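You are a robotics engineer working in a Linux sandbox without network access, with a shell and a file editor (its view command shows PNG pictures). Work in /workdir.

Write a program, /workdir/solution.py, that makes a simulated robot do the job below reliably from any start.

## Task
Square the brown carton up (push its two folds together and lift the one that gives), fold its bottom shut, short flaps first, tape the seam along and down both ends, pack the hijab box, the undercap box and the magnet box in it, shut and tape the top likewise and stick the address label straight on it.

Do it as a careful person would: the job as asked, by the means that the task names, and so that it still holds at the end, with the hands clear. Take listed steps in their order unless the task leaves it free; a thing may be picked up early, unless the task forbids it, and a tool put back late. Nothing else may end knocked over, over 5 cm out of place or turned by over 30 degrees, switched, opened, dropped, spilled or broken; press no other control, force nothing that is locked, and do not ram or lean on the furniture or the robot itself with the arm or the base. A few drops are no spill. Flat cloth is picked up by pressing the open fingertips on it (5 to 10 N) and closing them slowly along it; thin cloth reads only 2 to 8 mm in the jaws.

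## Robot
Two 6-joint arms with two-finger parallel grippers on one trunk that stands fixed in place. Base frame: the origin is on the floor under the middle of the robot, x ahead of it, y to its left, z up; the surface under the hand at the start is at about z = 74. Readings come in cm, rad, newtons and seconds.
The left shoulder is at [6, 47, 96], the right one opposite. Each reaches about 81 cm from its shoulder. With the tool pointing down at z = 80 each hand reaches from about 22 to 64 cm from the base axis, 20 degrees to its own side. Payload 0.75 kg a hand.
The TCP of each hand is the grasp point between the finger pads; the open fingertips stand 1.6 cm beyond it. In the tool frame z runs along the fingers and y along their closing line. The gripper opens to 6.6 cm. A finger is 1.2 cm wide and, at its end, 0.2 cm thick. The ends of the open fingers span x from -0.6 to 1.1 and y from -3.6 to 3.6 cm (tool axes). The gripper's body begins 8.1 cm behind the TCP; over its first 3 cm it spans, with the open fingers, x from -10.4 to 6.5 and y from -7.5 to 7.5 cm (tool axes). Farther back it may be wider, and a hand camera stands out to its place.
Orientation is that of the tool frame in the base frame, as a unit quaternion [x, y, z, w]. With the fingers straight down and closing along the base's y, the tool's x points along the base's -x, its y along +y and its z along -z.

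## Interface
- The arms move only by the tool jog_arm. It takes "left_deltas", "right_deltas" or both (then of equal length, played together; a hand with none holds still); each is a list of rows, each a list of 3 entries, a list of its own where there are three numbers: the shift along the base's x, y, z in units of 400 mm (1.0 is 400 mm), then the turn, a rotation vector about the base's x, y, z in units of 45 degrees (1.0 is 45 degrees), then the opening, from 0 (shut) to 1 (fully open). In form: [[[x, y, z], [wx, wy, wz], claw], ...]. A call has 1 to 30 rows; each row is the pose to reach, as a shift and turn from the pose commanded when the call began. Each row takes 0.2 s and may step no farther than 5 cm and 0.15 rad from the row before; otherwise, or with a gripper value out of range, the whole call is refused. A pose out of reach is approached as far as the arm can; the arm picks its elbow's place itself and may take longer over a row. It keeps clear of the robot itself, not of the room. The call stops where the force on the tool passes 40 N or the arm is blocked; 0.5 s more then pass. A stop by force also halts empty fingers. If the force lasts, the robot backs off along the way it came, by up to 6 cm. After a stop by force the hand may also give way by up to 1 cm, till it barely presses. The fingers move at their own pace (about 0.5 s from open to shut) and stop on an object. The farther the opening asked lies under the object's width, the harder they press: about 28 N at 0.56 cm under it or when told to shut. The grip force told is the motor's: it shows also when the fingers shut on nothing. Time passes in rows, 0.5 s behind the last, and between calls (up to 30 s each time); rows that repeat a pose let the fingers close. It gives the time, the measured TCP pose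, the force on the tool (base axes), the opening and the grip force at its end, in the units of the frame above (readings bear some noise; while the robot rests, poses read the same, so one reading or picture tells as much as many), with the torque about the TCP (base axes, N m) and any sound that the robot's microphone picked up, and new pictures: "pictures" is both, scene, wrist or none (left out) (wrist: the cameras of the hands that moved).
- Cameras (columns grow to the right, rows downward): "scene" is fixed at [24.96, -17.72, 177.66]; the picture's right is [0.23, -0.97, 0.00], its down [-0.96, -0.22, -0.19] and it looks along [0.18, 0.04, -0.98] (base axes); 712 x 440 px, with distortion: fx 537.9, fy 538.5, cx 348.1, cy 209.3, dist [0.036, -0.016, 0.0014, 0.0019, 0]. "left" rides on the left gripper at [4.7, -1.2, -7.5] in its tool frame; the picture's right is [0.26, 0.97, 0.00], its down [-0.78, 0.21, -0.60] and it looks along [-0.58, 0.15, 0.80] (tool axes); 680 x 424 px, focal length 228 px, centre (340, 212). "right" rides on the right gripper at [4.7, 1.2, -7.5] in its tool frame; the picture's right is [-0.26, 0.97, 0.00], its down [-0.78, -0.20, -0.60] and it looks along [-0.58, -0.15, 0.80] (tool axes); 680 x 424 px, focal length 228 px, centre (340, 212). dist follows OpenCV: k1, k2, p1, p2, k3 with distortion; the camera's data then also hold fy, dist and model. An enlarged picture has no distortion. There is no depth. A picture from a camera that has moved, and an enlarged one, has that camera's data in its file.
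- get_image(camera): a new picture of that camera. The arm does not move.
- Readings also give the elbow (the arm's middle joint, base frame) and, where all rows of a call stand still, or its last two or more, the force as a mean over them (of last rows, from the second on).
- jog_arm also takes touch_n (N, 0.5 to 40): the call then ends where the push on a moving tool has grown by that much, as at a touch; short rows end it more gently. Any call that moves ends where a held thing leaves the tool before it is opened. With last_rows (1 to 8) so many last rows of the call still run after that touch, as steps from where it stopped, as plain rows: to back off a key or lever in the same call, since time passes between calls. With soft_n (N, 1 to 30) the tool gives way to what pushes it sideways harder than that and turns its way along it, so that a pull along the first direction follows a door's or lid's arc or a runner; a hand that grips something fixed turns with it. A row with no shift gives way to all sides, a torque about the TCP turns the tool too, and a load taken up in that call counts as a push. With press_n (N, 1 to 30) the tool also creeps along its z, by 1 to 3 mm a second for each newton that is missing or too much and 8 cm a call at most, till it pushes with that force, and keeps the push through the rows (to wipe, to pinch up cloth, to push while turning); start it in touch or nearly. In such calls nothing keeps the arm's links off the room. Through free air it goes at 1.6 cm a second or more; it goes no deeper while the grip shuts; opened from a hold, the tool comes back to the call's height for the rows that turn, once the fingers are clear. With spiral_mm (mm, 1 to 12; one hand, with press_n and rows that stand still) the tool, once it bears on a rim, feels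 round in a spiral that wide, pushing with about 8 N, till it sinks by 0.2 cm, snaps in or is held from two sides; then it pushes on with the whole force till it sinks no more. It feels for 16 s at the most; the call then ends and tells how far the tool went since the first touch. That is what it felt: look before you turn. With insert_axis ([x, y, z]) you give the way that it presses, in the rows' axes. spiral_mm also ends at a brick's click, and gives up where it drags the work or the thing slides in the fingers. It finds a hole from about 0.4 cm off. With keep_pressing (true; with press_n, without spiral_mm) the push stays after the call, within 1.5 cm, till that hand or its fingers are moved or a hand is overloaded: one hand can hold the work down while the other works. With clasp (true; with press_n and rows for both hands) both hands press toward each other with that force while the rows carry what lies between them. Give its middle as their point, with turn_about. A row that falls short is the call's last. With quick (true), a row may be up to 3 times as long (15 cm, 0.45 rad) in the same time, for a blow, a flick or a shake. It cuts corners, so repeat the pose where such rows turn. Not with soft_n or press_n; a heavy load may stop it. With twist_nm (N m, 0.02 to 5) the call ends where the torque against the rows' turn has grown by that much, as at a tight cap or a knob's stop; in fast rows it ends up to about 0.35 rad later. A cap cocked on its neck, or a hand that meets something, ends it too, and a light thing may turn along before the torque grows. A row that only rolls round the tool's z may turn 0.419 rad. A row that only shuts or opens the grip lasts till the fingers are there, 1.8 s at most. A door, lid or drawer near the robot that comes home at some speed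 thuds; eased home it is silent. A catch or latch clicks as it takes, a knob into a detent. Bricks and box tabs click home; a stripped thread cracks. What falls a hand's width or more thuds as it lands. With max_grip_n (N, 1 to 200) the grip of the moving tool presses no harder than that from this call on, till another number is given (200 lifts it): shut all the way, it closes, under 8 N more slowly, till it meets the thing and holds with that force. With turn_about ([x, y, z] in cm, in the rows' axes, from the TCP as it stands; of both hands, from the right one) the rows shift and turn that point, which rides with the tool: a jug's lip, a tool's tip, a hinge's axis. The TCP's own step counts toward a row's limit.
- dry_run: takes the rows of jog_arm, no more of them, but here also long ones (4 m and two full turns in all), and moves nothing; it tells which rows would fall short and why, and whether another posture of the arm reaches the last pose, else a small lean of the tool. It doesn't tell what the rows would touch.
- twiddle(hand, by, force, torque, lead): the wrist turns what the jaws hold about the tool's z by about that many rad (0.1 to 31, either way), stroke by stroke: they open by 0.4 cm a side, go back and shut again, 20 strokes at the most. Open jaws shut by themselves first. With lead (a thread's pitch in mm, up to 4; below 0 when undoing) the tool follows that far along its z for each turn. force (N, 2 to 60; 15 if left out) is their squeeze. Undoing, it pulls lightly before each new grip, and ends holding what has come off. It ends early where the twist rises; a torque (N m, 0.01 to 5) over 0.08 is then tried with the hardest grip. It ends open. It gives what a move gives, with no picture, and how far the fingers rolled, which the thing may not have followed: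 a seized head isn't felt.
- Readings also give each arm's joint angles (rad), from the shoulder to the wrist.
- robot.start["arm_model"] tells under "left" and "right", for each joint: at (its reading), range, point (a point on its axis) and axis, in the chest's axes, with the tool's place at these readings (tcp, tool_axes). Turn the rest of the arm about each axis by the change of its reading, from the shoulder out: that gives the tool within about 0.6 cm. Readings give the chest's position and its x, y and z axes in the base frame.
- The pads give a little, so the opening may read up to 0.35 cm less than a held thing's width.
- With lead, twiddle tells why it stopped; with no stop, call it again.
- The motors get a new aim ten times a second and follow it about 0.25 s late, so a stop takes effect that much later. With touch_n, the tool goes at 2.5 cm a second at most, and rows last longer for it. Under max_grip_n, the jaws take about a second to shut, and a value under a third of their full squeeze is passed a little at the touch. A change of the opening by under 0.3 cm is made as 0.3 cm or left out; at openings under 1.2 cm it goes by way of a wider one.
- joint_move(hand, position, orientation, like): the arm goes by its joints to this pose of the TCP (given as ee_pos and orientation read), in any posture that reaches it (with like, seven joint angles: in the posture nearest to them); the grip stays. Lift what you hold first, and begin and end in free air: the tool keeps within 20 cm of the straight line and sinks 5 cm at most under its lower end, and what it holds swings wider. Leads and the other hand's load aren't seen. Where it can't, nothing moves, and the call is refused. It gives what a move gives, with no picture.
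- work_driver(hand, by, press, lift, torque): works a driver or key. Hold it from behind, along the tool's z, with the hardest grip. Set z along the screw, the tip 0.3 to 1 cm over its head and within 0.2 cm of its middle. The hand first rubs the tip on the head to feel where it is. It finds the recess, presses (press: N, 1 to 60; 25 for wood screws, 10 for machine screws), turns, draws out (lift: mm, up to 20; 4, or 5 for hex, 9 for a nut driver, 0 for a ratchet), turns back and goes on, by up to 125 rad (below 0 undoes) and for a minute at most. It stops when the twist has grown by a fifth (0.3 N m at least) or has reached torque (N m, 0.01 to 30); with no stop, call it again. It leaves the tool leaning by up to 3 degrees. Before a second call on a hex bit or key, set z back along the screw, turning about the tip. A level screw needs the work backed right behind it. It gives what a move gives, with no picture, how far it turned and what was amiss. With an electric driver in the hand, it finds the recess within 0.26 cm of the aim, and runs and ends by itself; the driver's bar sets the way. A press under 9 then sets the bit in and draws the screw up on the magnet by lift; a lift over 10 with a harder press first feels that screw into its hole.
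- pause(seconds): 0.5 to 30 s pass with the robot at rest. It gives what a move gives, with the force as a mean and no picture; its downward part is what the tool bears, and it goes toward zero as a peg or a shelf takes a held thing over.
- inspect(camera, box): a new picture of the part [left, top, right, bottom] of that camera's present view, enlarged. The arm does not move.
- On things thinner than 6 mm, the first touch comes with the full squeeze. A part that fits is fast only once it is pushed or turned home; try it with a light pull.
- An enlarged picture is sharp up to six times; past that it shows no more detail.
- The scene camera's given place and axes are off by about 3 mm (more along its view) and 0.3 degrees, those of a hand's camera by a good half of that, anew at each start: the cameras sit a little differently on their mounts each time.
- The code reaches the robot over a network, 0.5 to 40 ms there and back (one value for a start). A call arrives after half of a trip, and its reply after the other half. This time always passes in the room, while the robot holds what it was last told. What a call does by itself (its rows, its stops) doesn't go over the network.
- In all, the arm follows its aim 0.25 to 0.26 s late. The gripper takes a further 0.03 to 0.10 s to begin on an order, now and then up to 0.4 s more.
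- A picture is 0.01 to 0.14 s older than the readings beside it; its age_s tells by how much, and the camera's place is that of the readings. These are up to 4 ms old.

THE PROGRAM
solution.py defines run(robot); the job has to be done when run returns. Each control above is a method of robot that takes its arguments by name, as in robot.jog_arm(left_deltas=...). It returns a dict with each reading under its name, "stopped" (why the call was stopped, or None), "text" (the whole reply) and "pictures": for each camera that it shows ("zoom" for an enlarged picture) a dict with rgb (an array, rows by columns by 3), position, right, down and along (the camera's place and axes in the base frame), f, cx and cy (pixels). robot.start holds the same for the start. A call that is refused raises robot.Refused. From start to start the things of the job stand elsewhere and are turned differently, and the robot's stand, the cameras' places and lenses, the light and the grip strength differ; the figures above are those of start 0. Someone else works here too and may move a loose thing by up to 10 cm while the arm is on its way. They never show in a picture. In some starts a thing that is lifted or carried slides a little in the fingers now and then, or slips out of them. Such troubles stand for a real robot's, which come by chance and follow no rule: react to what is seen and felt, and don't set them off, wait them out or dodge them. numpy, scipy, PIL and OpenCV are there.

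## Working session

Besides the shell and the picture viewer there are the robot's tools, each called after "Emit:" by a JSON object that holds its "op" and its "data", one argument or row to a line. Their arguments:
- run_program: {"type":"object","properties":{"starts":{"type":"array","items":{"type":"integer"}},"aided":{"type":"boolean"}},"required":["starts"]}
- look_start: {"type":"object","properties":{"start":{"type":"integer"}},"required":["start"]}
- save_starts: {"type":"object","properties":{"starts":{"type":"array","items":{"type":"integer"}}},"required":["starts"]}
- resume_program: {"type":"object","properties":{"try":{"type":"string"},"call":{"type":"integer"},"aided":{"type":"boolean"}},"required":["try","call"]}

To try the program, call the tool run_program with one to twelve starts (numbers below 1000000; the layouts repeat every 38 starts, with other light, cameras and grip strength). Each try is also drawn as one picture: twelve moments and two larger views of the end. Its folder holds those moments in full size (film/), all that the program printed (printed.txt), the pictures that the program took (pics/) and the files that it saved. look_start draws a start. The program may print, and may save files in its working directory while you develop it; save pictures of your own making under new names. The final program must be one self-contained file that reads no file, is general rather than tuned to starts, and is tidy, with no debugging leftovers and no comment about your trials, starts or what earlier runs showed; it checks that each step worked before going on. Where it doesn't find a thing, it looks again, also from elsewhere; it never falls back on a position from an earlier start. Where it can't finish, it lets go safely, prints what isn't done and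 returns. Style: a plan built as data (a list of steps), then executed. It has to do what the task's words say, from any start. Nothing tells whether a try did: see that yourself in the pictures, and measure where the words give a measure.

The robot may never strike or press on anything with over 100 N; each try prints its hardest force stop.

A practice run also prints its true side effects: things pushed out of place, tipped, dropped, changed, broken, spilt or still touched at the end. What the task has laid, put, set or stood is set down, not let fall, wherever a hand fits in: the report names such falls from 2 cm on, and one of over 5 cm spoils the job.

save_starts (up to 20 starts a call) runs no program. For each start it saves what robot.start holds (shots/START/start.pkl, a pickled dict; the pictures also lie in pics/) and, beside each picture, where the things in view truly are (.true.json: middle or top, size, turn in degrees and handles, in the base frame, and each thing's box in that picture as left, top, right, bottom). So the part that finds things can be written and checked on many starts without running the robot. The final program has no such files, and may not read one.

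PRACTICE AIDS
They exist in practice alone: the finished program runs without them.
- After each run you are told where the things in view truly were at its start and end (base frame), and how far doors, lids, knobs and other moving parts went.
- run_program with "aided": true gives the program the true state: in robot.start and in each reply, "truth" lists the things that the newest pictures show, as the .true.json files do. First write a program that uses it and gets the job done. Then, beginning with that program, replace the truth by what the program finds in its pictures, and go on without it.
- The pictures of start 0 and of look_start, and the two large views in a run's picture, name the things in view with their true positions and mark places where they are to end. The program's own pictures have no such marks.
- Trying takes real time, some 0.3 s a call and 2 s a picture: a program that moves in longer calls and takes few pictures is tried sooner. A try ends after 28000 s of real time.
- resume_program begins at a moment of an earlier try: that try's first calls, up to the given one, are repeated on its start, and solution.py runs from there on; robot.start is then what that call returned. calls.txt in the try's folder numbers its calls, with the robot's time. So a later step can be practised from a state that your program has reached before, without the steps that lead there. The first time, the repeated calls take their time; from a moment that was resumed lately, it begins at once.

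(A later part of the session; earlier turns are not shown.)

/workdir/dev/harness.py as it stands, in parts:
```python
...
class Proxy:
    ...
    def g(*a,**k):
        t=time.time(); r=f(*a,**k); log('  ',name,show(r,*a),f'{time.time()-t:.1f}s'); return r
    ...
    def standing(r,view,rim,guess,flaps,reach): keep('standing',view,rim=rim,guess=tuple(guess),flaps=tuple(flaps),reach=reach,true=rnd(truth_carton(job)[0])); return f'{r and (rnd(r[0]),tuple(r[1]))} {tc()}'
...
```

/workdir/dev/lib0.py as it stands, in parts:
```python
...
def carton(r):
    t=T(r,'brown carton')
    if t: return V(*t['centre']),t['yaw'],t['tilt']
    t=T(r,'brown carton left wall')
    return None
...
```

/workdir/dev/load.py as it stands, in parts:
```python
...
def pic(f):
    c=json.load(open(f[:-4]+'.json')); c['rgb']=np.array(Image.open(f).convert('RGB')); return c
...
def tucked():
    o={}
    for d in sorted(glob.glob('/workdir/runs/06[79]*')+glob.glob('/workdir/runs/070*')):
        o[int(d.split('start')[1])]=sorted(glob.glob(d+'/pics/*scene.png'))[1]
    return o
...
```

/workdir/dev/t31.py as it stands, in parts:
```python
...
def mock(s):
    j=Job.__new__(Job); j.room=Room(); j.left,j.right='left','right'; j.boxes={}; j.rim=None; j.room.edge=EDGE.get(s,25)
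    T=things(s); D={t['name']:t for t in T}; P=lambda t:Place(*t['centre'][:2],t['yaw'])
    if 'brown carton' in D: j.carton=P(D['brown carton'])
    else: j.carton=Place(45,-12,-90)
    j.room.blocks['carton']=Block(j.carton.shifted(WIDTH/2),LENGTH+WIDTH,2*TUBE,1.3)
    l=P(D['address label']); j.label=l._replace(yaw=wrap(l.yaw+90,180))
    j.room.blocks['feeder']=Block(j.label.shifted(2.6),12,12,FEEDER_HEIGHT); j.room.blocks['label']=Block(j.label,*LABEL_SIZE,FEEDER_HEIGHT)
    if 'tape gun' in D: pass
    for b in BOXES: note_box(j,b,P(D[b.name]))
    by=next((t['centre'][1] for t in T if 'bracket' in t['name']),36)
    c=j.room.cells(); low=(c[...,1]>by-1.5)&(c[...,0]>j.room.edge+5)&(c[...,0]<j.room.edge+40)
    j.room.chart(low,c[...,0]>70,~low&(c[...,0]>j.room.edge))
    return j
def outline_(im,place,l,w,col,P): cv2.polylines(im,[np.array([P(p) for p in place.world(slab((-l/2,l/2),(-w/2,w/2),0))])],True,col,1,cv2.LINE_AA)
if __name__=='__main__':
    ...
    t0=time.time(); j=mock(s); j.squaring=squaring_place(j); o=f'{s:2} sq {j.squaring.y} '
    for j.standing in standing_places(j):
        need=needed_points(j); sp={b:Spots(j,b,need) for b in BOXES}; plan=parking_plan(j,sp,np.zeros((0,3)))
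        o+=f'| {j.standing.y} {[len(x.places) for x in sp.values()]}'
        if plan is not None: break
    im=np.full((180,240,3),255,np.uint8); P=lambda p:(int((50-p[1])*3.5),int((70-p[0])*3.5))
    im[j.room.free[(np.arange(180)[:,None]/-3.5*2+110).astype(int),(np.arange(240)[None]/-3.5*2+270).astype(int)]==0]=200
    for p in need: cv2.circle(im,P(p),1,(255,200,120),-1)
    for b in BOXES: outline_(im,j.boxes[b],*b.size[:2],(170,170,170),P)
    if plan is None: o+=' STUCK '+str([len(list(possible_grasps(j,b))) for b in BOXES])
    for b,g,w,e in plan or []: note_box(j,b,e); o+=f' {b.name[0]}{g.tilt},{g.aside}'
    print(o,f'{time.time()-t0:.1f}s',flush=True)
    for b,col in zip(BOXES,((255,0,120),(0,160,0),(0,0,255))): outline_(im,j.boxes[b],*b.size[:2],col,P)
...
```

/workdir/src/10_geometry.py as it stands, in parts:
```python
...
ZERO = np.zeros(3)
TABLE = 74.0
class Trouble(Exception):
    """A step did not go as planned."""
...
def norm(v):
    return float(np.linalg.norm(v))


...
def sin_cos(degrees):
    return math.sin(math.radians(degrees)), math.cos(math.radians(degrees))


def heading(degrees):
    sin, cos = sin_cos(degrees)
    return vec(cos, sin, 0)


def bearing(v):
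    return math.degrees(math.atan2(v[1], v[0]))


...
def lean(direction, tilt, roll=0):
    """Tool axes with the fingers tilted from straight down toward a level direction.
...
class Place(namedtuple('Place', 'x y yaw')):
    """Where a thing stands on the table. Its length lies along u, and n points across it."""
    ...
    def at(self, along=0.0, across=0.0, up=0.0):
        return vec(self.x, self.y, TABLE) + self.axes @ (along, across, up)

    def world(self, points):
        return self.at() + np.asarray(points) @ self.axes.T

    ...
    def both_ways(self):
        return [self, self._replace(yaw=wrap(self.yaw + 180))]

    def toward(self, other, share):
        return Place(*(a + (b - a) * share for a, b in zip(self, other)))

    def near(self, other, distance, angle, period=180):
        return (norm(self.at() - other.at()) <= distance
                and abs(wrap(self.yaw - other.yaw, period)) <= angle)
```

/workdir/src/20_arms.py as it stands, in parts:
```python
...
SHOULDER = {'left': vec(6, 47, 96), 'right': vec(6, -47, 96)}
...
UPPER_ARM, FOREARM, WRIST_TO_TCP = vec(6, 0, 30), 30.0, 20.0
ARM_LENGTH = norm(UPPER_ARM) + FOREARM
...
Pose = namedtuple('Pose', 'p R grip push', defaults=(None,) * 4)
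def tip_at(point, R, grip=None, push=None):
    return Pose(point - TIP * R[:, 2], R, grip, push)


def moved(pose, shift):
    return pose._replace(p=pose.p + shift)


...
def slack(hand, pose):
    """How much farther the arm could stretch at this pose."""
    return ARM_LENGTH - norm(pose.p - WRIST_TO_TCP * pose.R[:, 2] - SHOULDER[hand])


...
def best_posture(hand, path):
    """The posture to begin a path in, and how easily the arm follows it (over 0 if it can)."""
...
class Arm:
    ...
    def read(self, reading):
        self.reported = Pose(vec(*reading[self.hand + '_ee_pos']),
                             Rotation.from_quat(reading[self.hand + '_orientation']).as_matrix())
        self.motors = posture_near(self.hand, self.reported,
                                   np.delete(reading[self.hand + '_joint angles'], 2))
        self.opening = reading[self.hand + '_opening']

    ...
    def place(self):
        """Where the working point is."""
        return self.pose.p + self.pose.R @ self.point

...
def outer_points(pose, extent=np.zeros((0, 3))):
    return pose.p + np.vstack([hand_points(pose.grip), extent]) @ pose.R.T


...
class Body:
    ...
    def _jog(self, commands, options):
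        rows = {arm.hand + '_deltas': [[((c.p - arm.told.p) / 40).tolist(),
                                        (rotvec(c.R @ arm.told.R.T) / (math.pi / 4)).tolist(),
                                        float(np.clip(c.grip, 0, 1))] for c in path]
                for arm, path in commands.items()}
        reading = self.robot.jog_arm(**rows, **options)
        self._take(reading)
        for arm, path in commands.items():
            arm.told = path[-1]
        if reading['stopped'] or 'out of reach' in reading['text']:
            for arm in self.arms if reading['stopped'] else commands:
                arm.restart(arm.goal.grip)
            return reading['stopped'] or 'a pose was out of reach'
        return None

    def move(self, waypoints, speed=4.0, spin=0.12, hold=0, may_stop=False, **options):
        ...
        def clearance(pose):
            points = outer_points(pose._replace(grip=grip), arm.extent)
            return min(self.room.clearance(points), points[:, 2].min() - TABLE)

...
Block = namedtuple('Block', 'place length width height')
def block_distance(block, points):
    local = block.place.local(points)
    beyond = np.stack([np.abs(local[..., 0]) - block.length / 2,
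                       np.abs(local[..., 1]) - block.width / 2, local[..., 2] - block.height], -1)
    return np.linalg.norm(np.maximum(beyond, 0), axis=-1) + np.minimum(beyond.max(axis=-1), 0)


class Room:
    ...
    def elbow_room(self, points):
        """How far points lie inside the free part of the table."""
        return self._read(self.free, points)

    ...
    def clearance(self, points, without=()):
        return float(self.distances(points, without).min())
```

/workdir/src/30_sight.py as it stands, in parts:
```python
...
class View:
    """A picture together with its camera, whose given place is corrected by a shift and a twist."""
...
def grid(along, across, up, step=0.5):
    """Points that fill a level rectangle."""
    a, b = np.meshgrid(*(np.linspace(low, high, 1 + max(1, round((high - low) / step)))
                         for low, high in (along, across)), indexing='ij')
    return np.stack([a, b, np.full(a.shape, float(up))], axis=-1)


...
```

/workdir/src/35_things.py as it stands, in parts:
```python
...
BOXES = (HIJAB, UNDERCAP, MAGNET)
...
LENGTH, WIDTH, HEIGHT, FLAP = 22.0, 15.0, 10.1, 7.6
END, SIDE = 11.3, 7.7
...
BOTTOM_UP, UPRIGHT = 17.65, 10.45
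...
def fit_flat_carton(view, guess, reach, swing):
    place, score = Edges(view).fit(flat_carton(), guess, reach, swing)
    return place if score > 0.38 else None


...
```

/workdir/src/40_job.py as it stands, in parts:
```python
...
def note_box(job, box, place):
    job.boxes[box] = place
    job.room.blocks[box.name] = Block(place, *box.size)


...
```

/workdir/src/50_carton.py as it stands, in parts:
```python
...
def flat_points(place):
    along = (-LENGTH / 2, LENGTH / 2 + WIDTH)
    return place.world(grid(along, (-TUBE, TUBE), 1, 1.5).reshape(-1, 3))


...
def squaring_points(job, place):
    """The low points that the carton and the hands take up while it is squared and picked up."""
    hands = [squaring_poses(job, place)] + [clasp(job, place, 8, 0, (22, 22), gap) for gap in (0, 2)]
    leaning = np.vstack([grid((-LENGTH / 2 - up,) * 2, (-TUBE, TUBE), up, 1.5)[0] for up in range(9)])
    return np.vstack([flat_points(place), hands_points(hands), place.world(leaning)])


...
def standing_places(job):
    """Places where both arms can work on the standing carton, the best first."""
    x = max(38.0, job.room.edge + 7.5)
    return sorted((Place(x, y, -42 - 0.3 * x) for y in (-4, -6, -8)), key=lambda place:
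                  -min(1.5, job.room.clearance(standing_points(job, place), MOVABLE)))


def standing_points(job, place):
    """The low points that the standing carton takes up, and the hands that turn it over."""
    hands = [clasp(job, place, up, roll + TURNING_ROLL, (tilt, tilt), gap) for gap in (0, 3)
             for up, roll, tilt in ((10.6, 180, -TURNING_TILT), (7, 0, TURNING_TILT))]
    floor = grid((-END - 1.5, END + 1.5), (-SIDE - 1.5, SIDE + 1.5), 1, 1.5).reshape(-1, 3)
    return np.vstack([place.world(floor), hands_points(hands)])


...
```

View /workdir/v/a.png

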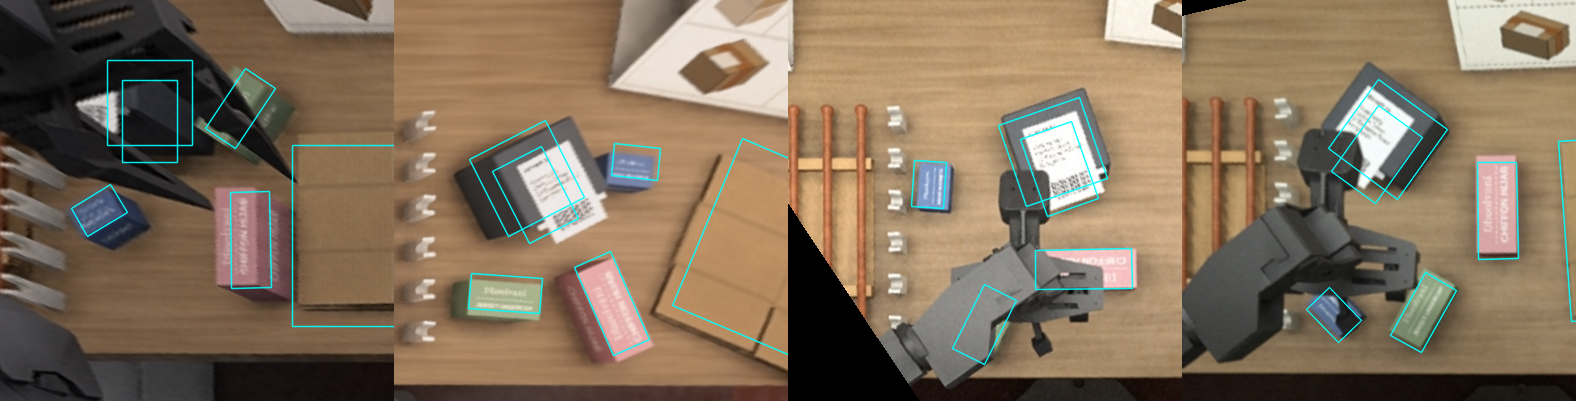

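```bash
cd /workdir; cat > src/70_boxes.py <<'E'
# --------------------------------------------------------------------------------------------
# Making room: the boxes wait where they are out of the way and can be taken to be packed
# --------------------------------------------------------------------------------------------

# How far the fingers are tilted along the box, and how far along it they hold it.
Grasp = namedtuple('Grasp', 'tilt along')
SPREAD = 34


def on_box(box, grasp, place=Place(0, 0, 0)):
    return Pose(place.at(grasp.along, 0, box.size[2] - 0.6), lean(place.u, grasp.tilt), 1)


def packing_grasp(box):
    """The grasp that keeps the hand's camera inside the wall when the box lies across the carton."""
    return Grasp(22, min(3.0, box.size[0] / 2 - 3.2))


def descent_points(pose):
    return np.vstack([outer_points(moved(pose, up * Z)) for up in (0, 5)])


def can_reach(job, pose, without, spare=0.4):
    """Whether the left hand can come down to a pose."""
    if slack('left', pose) < 3.5:
        return False
    points = descent_points(pose)
    return (job.room.clearance(points, without) > spare and points[:, 2].min() > TABLE + 0.2
            and best_posture('left', [moved(pose, 6 * Z), pose])[1] > -0.03)


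def possible_grasps(job, box, place, without):
    """The grasps that take a box from a place, each with the way round that it goes with."""
    far = box.size[0] / 2 - 2.2
    for spare, tilt, along, way in itertools.product((1.0, 0.4), (0, 15, -15, 28, -28, 40), (0, -far, far),
                                                     place.both_ways()):
        if can_reach(job, on_box(box, Grasp(tilt, along), way), without, spare):
            yield Grasp(tilt, along), way


def footprint(box):
    length, width, _ = box.size
    return grid((-length / 2, length / 2), (-width / 2, width / 2), 1, 1.4).reshape(-1, 3)


def drag_plan(job, box):
    """The shut fingers' pose on a box, and a shift that brings the box to where it can be grasped."""
    start = job.boxes[box]
    home = bearing(SHOULDER['left'] - start.at())
    for length, turned in itertools.product((3, 5, 8, 12), (0, 30, -30, 60, -60, 90, -90, 130, -130)):
        shift = length * heading(home + turned)
        end = Place(*(start.at() + shift)[:2], start.yaw)
        swept = np.vstack([start.toward(end, share).world(footprint(box)) for share in (0.3, 0.6, 1)])
        if (job.room.clearance(swept, [box.name]) < 0.6 or job.room.elbow_room(swept).min() < 0.5
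                or not any(possible_grasps(job, box, end, [box.name]))):
            continue
        for tilt, roll, swing in itertools.product((20, 35, 48), (0, 90, -90), (0, 20, -20)):
            pose = tip_at(start.at(up=box.size[2]), lean(-heading(home + swing), tilt, roll), 0)
            if all(can_reach(job, moved(pose, share * shift), [box.name]) for share in (0, 0.5, 1)):
                return pose, shift
    raise Trouble(f'the {box.name} is out of reach')


def open_carton(place):
    return Block(place, 2 * END, 2 * (SIDE + FLAP * sin_cos(SPREAD)[0]), UPRIGHT + FLAP)


def needed_points(job):
    """The low points that the carton and the hands take up until the boxes are packed."""
    points = [standing_points(job, job.standing)]
    if job.rim is None:
        slide = [job.carton.toward(job.squaring, share) for share in np.linspace(0, 1, 6)]
        points += [squaring_points(job, job.squaring)] + [flat_points(place) for place in slide]
    points = np.vstack(points)
    return points[points[:, 2] < TABLE + 4.8]


class Spots:
    """The places where a box could wait if it were the only one: its own first, then the roomiest."""

    def __init__(self, job, box):
        room, needed = job.room, spatial.cKDTree(needed_points(job)[:, :2])
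        hold = on_box(box, packing_grasp(box))
        self.body, self.hand = Place(0, 0, 0).world(footprint(box)), descent_points(hold)
        self.places = np.array(job.boxes[box].both_ways() + list(itertools.product(
            np.arange(26.5, 58), np.arange(6, 42), range(0, 360, 15))))
        self.spare = np.full(len(self.places), 1.0)
        self._need(4.0, [hold.p - WRIST_TO_TCP * hold.R[:, 2]],
                   lambda wrists: ARM_LENGTH - np.linalg.norm(wrists - SHOULDER['left'], axis=-1))
        self._need(0.5, self.body, room.elbow_room)
        self._need(0.7, self.body, partial(room.distances, without=MOVABLE))
        self._need(1.0, self.body, lambda points: needed.query(points[..., :2])[0])
        self._need(1.0, self.hand, partial(block_distance, open_carton(job.standing)))
        self._need(0.5, self.hand, partial(room.distances, without=MOVABLE))
        own = (self.places[:, :2] == job.boxes[box][:2]).all(axis=1)
        away = np.linalg.norm(self.places[:, :2] - job.standing[:2], axis=1)
        self.places = self.places[np.argsort(-(9 * own + self.spare + away / 100))]

    def _world(self, points):
        (x, y, z), (middle_x, middle_y, yaw) = np.transpose(points), self.places.T[..., None]
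        sin, cos = np.sin(np.radians(yaw)), np.cos(np.radians(yaw))
        return np.stack(np.broadcast_arrays(middle_x + x * cos - y * sin, middle_y + x * sin + y * cos, z),
                        axis=-1)

    def _need(self, least, points, distance):
        spare = np.minimum(self.spare, distance(self._world(points)).min(axis=1) - least)
        self.places, self.spare = self.places[spare > 0], spare[spare > 0]

    def clear_of(self, beside, under_hand):
        """Those that keep the box clear of some blocks, and the hand that takes it of others."""
        good = np.ones(len(self.places), bool)
        for blocks, points, least in ((beside, self.body, 1.2), (under_hand, self.hand, 0.7)):
            for block in blocks:
                good &= block_distance(block, self._world(points)).min(axis=1) > least
        return [Place(*place) for place in self.places[good]]


def parking_plan(job, spots, settled):
    """Moves that bring all boxes to spots where none blocks the hand's way to another, or None.

    settled holds the pose from which each box that already has its spot will be taken.
    """
    for box in [box for box in spots if box not in settled]:
        start, tried, order = job.boxes[box], [], BOXES.index(box)
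        grasps = list(itertools.islice(possible_grasps(job, box, start, [box.name]), 6))
        hands = np.vstack([descent_points(settled[other]) for other in BOXES[:order] if other in settled]
                          + [ZERO])
        for goal in spots[box].clear_of(
                [job.room.blocks[other.name] for other in spots if other != box],
                [job.room.blocks[other.name] for other in BOXES[order:] if other in settled]):
            stays, hold = goal.near(start, 0.01, 0.01), on_box(box, packing_grasp(box), goal)
            if len(tried) == 7 or not (stays or grasps):
                break
            if (any(goal.near(place, 4, 35) for place in tried)
                    or block_distance(Block(goal, *box.size), hands).min() < 0.7
                    or best_posture('left', [moved(hold, 6 * Z), hold])[1] < 0.05):
                continue
            moves = ((box, grasp, way, end) for grasp, way in grasps for end in goal.both_ways()
                     if can_reach(job, on_box(box, grasp, end), [box.name]))
            moves = [] if stays else list(itertools.islice(moves, 1))
            if stays or moves:
                tried.append(goal)
                note_box(job, box, goal)
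                rest = parking_plan(job, spots, {**settled, box: hold})
                note_box(job, box, start)
                if rest is not None:
                    return moves + rest
    return [] if len(settled) == len(spots) else None
E
python - <<'E'
s=open('/workdir/dev/t31.py').read()
s=s.replace('''    for j.standing in standing_places(j):
        need=needed_points(j); sp={b:Spots(j,b,need) for b in BOXES}; plan=parking_plan(j,sp,np.zeros((0,3)))''','''    for b in BOXES:
        if not any(possible_grasps(j,b,j.boxes[b],MOVABLE)):
            try: p,sh=drag_plan(j,b); o+=f'drag {b.name[0]} {sh[:2].round()} '; note_box(j,b,Place(*(j.boxes[b].at()+sh)[:2],j.boxes[b].yaw))
            except Trouble: o+=f'NODRAG {b.name[0]} '
    for j.standing in standing_places(j):
        need=needed_points(j); sp={b:Spots(j,b) for b in BOXES}; plan=parking_plan(j,sp,{})''')
s=s.replace("len(list(possible_grasps(j,b)))","len(list(possible_grasps(j,b,j.boxes[b],[b.name])))").replace("{g.tilt},{g.aside}","{g.tilt}")
open('/workdir/dev/t31.py','w').write(s)
E
cd dev; timeout 570 python t31.py
```

```text
 0 sq -17 drag h [-2.  2.] | -4 [25, 158, 375]| -6 [173, 522, 809]| -8 [603, 1145, 1449] h28 m15 u0 8.5s
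 1 sq -13 | -4 [6570, 7575, 8141] u15 m0 4.9s
 2 sq -14 | -4 [1740, 2505, 2899] m0 h15 3.4s
 3 sq -16 | -4 [929, 1576, 1978] h0 m0 u28 2.4s
 4 sq -13 | -4 [3949, 5029, 5334] 4.7s
 5 sq -13 | -4 [4980, 6031, 6468] h0 5.2s
 6 sq -17 | -4 [1541, 2204, 2679] u15 m0 h0 2.9s
 7 sq -13 | -4 [2661, 3566, 4008] h0 u0 3.7s
 8 sq -13 | -4 [2576, 3460, 3896] h0 m0 3.4s
 9 sq -13 drag m [-2.  2.] | -4 [2283, 3162, 3630] u0 m0 3.2s
10 sq -14 | -4 [3479, 4659, 5168] h0 u15 m0 4.1s
11 sq -13 | -4 [9488, 11102, 11705] 7.9s
12 sq -14 drag m [-8.  1.] | -4 [1272, 1970, 2353] h0 u0 m0 3.0s
13 sq -13 | -4 [1614, 2326, 2660] h0 u0 m0 3.1s
14 sq -17 | -4 [427, 741, 1025] h15 m0 1.6s
15 sq -13 NODRAG u | -4 [2217, 3050, 3602]| -6 [2684, 3678, 4284]| -8 [3029, 4235, 4913] STUCK [34, 0, 30] 51.7s
16 sq -17 drag h [-2.  3.] | -4 [30, 168, 458] u0 m0 h40 1.8s
17 sq -16 | -4 [3045, 4249, 4763] h0 4.8s
18 sq -13 | -4 [7508, 8693, 9191] h0 u0 6.6s
19 sq -13 | -4 [2874, 3960, 4480] h0 4.4s
20 sq -13 | -4 [2281, 3162, 3632] h0 u28 4.8s
21 sq -13 | -4 [2421, 3280, 3686] m28 h0 4.4s
22 sq -13 | -4 [5027, 6231, 6726] h0 u0 5.8s
23 sq -17 | -4 [2018, 2907, 3295] h0 m0 3.4s
24 sq -17 | -4 [23, 154, 357]| -6 [163, 479, 753]| -8 [516, 1008, 1296] h15 m0 u0 7.7s
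25 sq -17 | -4 [26, 165, 401]| -6 [191, 574, 876]| -8 [689, 1285, 1595] u0 h40 m40 23.1s
26 sq -13 | -4 [2893, 3758, 4287] h28 u0 4.4s
27 sq -13 | -4 [4813, 5866, 6295] h0 6.0s
28 sq -13 | -4 [1837, 2596, 2979] h0 u0 m0 4.0s
29 sq -13 | -4 [5966, 7004, 7637] h0 6.8s
30 sq -13 | -4 [4192, 5319, 5801] h0 6.9s
31 sq -13 NODRAG h | -4 [470, 910, 1255]| -6 [768, 1347, 1759]| -8 [940, 1681, 2180] STUCK [0, 64, 0] 11.2s
32 sq -17 | -4 [1183, 1946, 2384] u0 m40 h0 7.8s
33 sq -13 | -4 [2281, 3162, 3630] h0 u0 m15 4.6s
34 sq -13 | -4 [2691, 3606, 4048] m0 h0 5.2s
35 sq -17 | -4 [351, 660, 955] h0 u0 m0 1.9s
36 sq -13 | -4 [2227, 3084, 3452]| -6 [2995, 4007, 4424]| -8 [3514, 4739, 5279] STUCK [0, 34, 54] 114.9s
37 sq -17 drag m [-2. -3.] | -4 [250, 585, 898] u0 m0 h0 1.9s
```

```bash
cd /workdir; python - <<'E'
s=open('src/70_boxes.py').read()
s=s.replace("    raise Trouble(f'the {box.name} is out of reach')\n","    return None\n")
s=s.replace('''    """The shut fingers' pose on a box, and a shift that brings the box to where it can be grasped."""''','''    """The shut fingers' pose on a box and a shift that brings it to where it can be grasped, or None."""''')
s=s.replace("itertools.product((3, 5, 8, 12),","itertools.product((4, 7, 10, 13),")
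s=s.replace("[job.room.blocks[other.name] for other in spots if other != box]","[job.room.blocks[other.name] for other in job.boxes if other != box]")
open('src/70_boxes.py','w').write(s)
s=open('dev/t31.py').read()
s=s.replace("    else: j.carton=Place(45,-12,-90)","    else: j.carton=fit_flat_carton(View(pic(tucked().get(s) or f'/workdir/shots/{s}/pics/000_scene.png')),Place(42,-14,-90),16,42); print(j.carton)")
a=s.index("    for b in BOXES:\n        if not any"); b=s.index("    im=np.full")
s=s[:a]+'''    first=dict(j.boxes)
    for k in range(5):
      stuck=[b for b in BOXES if not any(possible_grasps(j,b,j.boxes[b],MOVABLE[1:]))]
      d=next(((b,d) for b in stuck for d in [drag_plan(j,b)] if d),None)
      if d: b,(p,sh)=d; o+=f'drag {b.name[0]} {sh[:2].round()} '; note_box(j,b,Place(*(j.boxes[b].at()+sh)[:2],j.boxes[b].yaw)); continue
      for j.standing in standing_places(j):
        need=needed_points(j); sp={b:Spots(j,b) for b in BOXES if b not in stuck}; plan=parking_plan(j,sp,{})
        o+=f'| {j.standing.y} '
        if plan is not None: break
      for b,g,w,e in plan or []: note_box(j,b,e); o+=f' {b.name[0]}{g.tilt} '
      if not stuck or not plan: break
    if plan is None or stuck: o+=' STUCK '+str([len(list(possible_grasps(j,b,j.boxes[b],[b.name]))) for b in BOXES])
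'''+s[b:]
a=s.index("    for b in BOXES: outline_(im,j.boxes[b]"); b=s.index("    print(o,")
s=s[:a]+"    for b in BOXES: outline_(im,first[b],*b.size[:2],(170,170,170),P)\n"+s[b:]
open('dev/t31.py','w').write(s)
E
cd dev; timeout 570 python t31.py 15 31 36 5 27 29 0 24 25 16 37 12 14 35
```

```text
Place(x=np.float64(48.95854545454546), y=np.float64(-9.904), yaw=np.float64(-89.83782136118268))
15 sq -13 | -4  h15 drag u [-7.  1.] | -4  u15  10.4s
Place(x=np.float64(54.31709090909091), y=np.float64(-16.356363636363632), yaw=np.float64(-95.34348376399237))
31 sq -16 | -4  u0  m0 drag h [-3.  3.] | -4 | -6  u0  m0  h28  16.3s
Place(x=np.float64(47.77163636363637), y=np.float64(-18.11927272727273), yaw=np.float64(-93.4457796813771))
36 sq -17 | -4  h0  u0  12.3s
Place(x=np.float64(54.27054545454545), y=np.float64(-13.307636363636364), yaw=np.float64(-134.97834278916847))
 5 sq -13 | -4  h0  14.1s
Place(x=np.float64(47.49818181818182), y=np.float64(-12.545454545454545), yaw=np.float64(-102.93430009445348))
27 sq -13 | -4  h0  11.7s
Place(x=np.float64(45.275636363636366), y=np.float64(-8.664727272727273), yaw=np.float64(-99.85500878616908))
29 sq -13 | -4  h0  12.3s
 0 sq -17 drag h [-3.  3.] | -4 | -6 | -8  h15  m15  u0  10.9s
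24 sq -17 | -4 | -6 | -8  h15  m0  u0  10.6s
25 sq -17 | -4 | -6 | -8  u0  h40  m40  17.1s
16 sq -17 drag h [-2.  3.] | -4  u0  m0  h28  1.4s
37 sq -17 drag m [-3. -2.] | -4  u0  m0  h0  1.7s
12 sq -14 drag m [-7. -2.] | -4  h0  u0  m28  3.3s
14 sq -17 | -4  h15  m0  1.8s
35 sq -17 | -4  h0  u0  m0  1.7s
```

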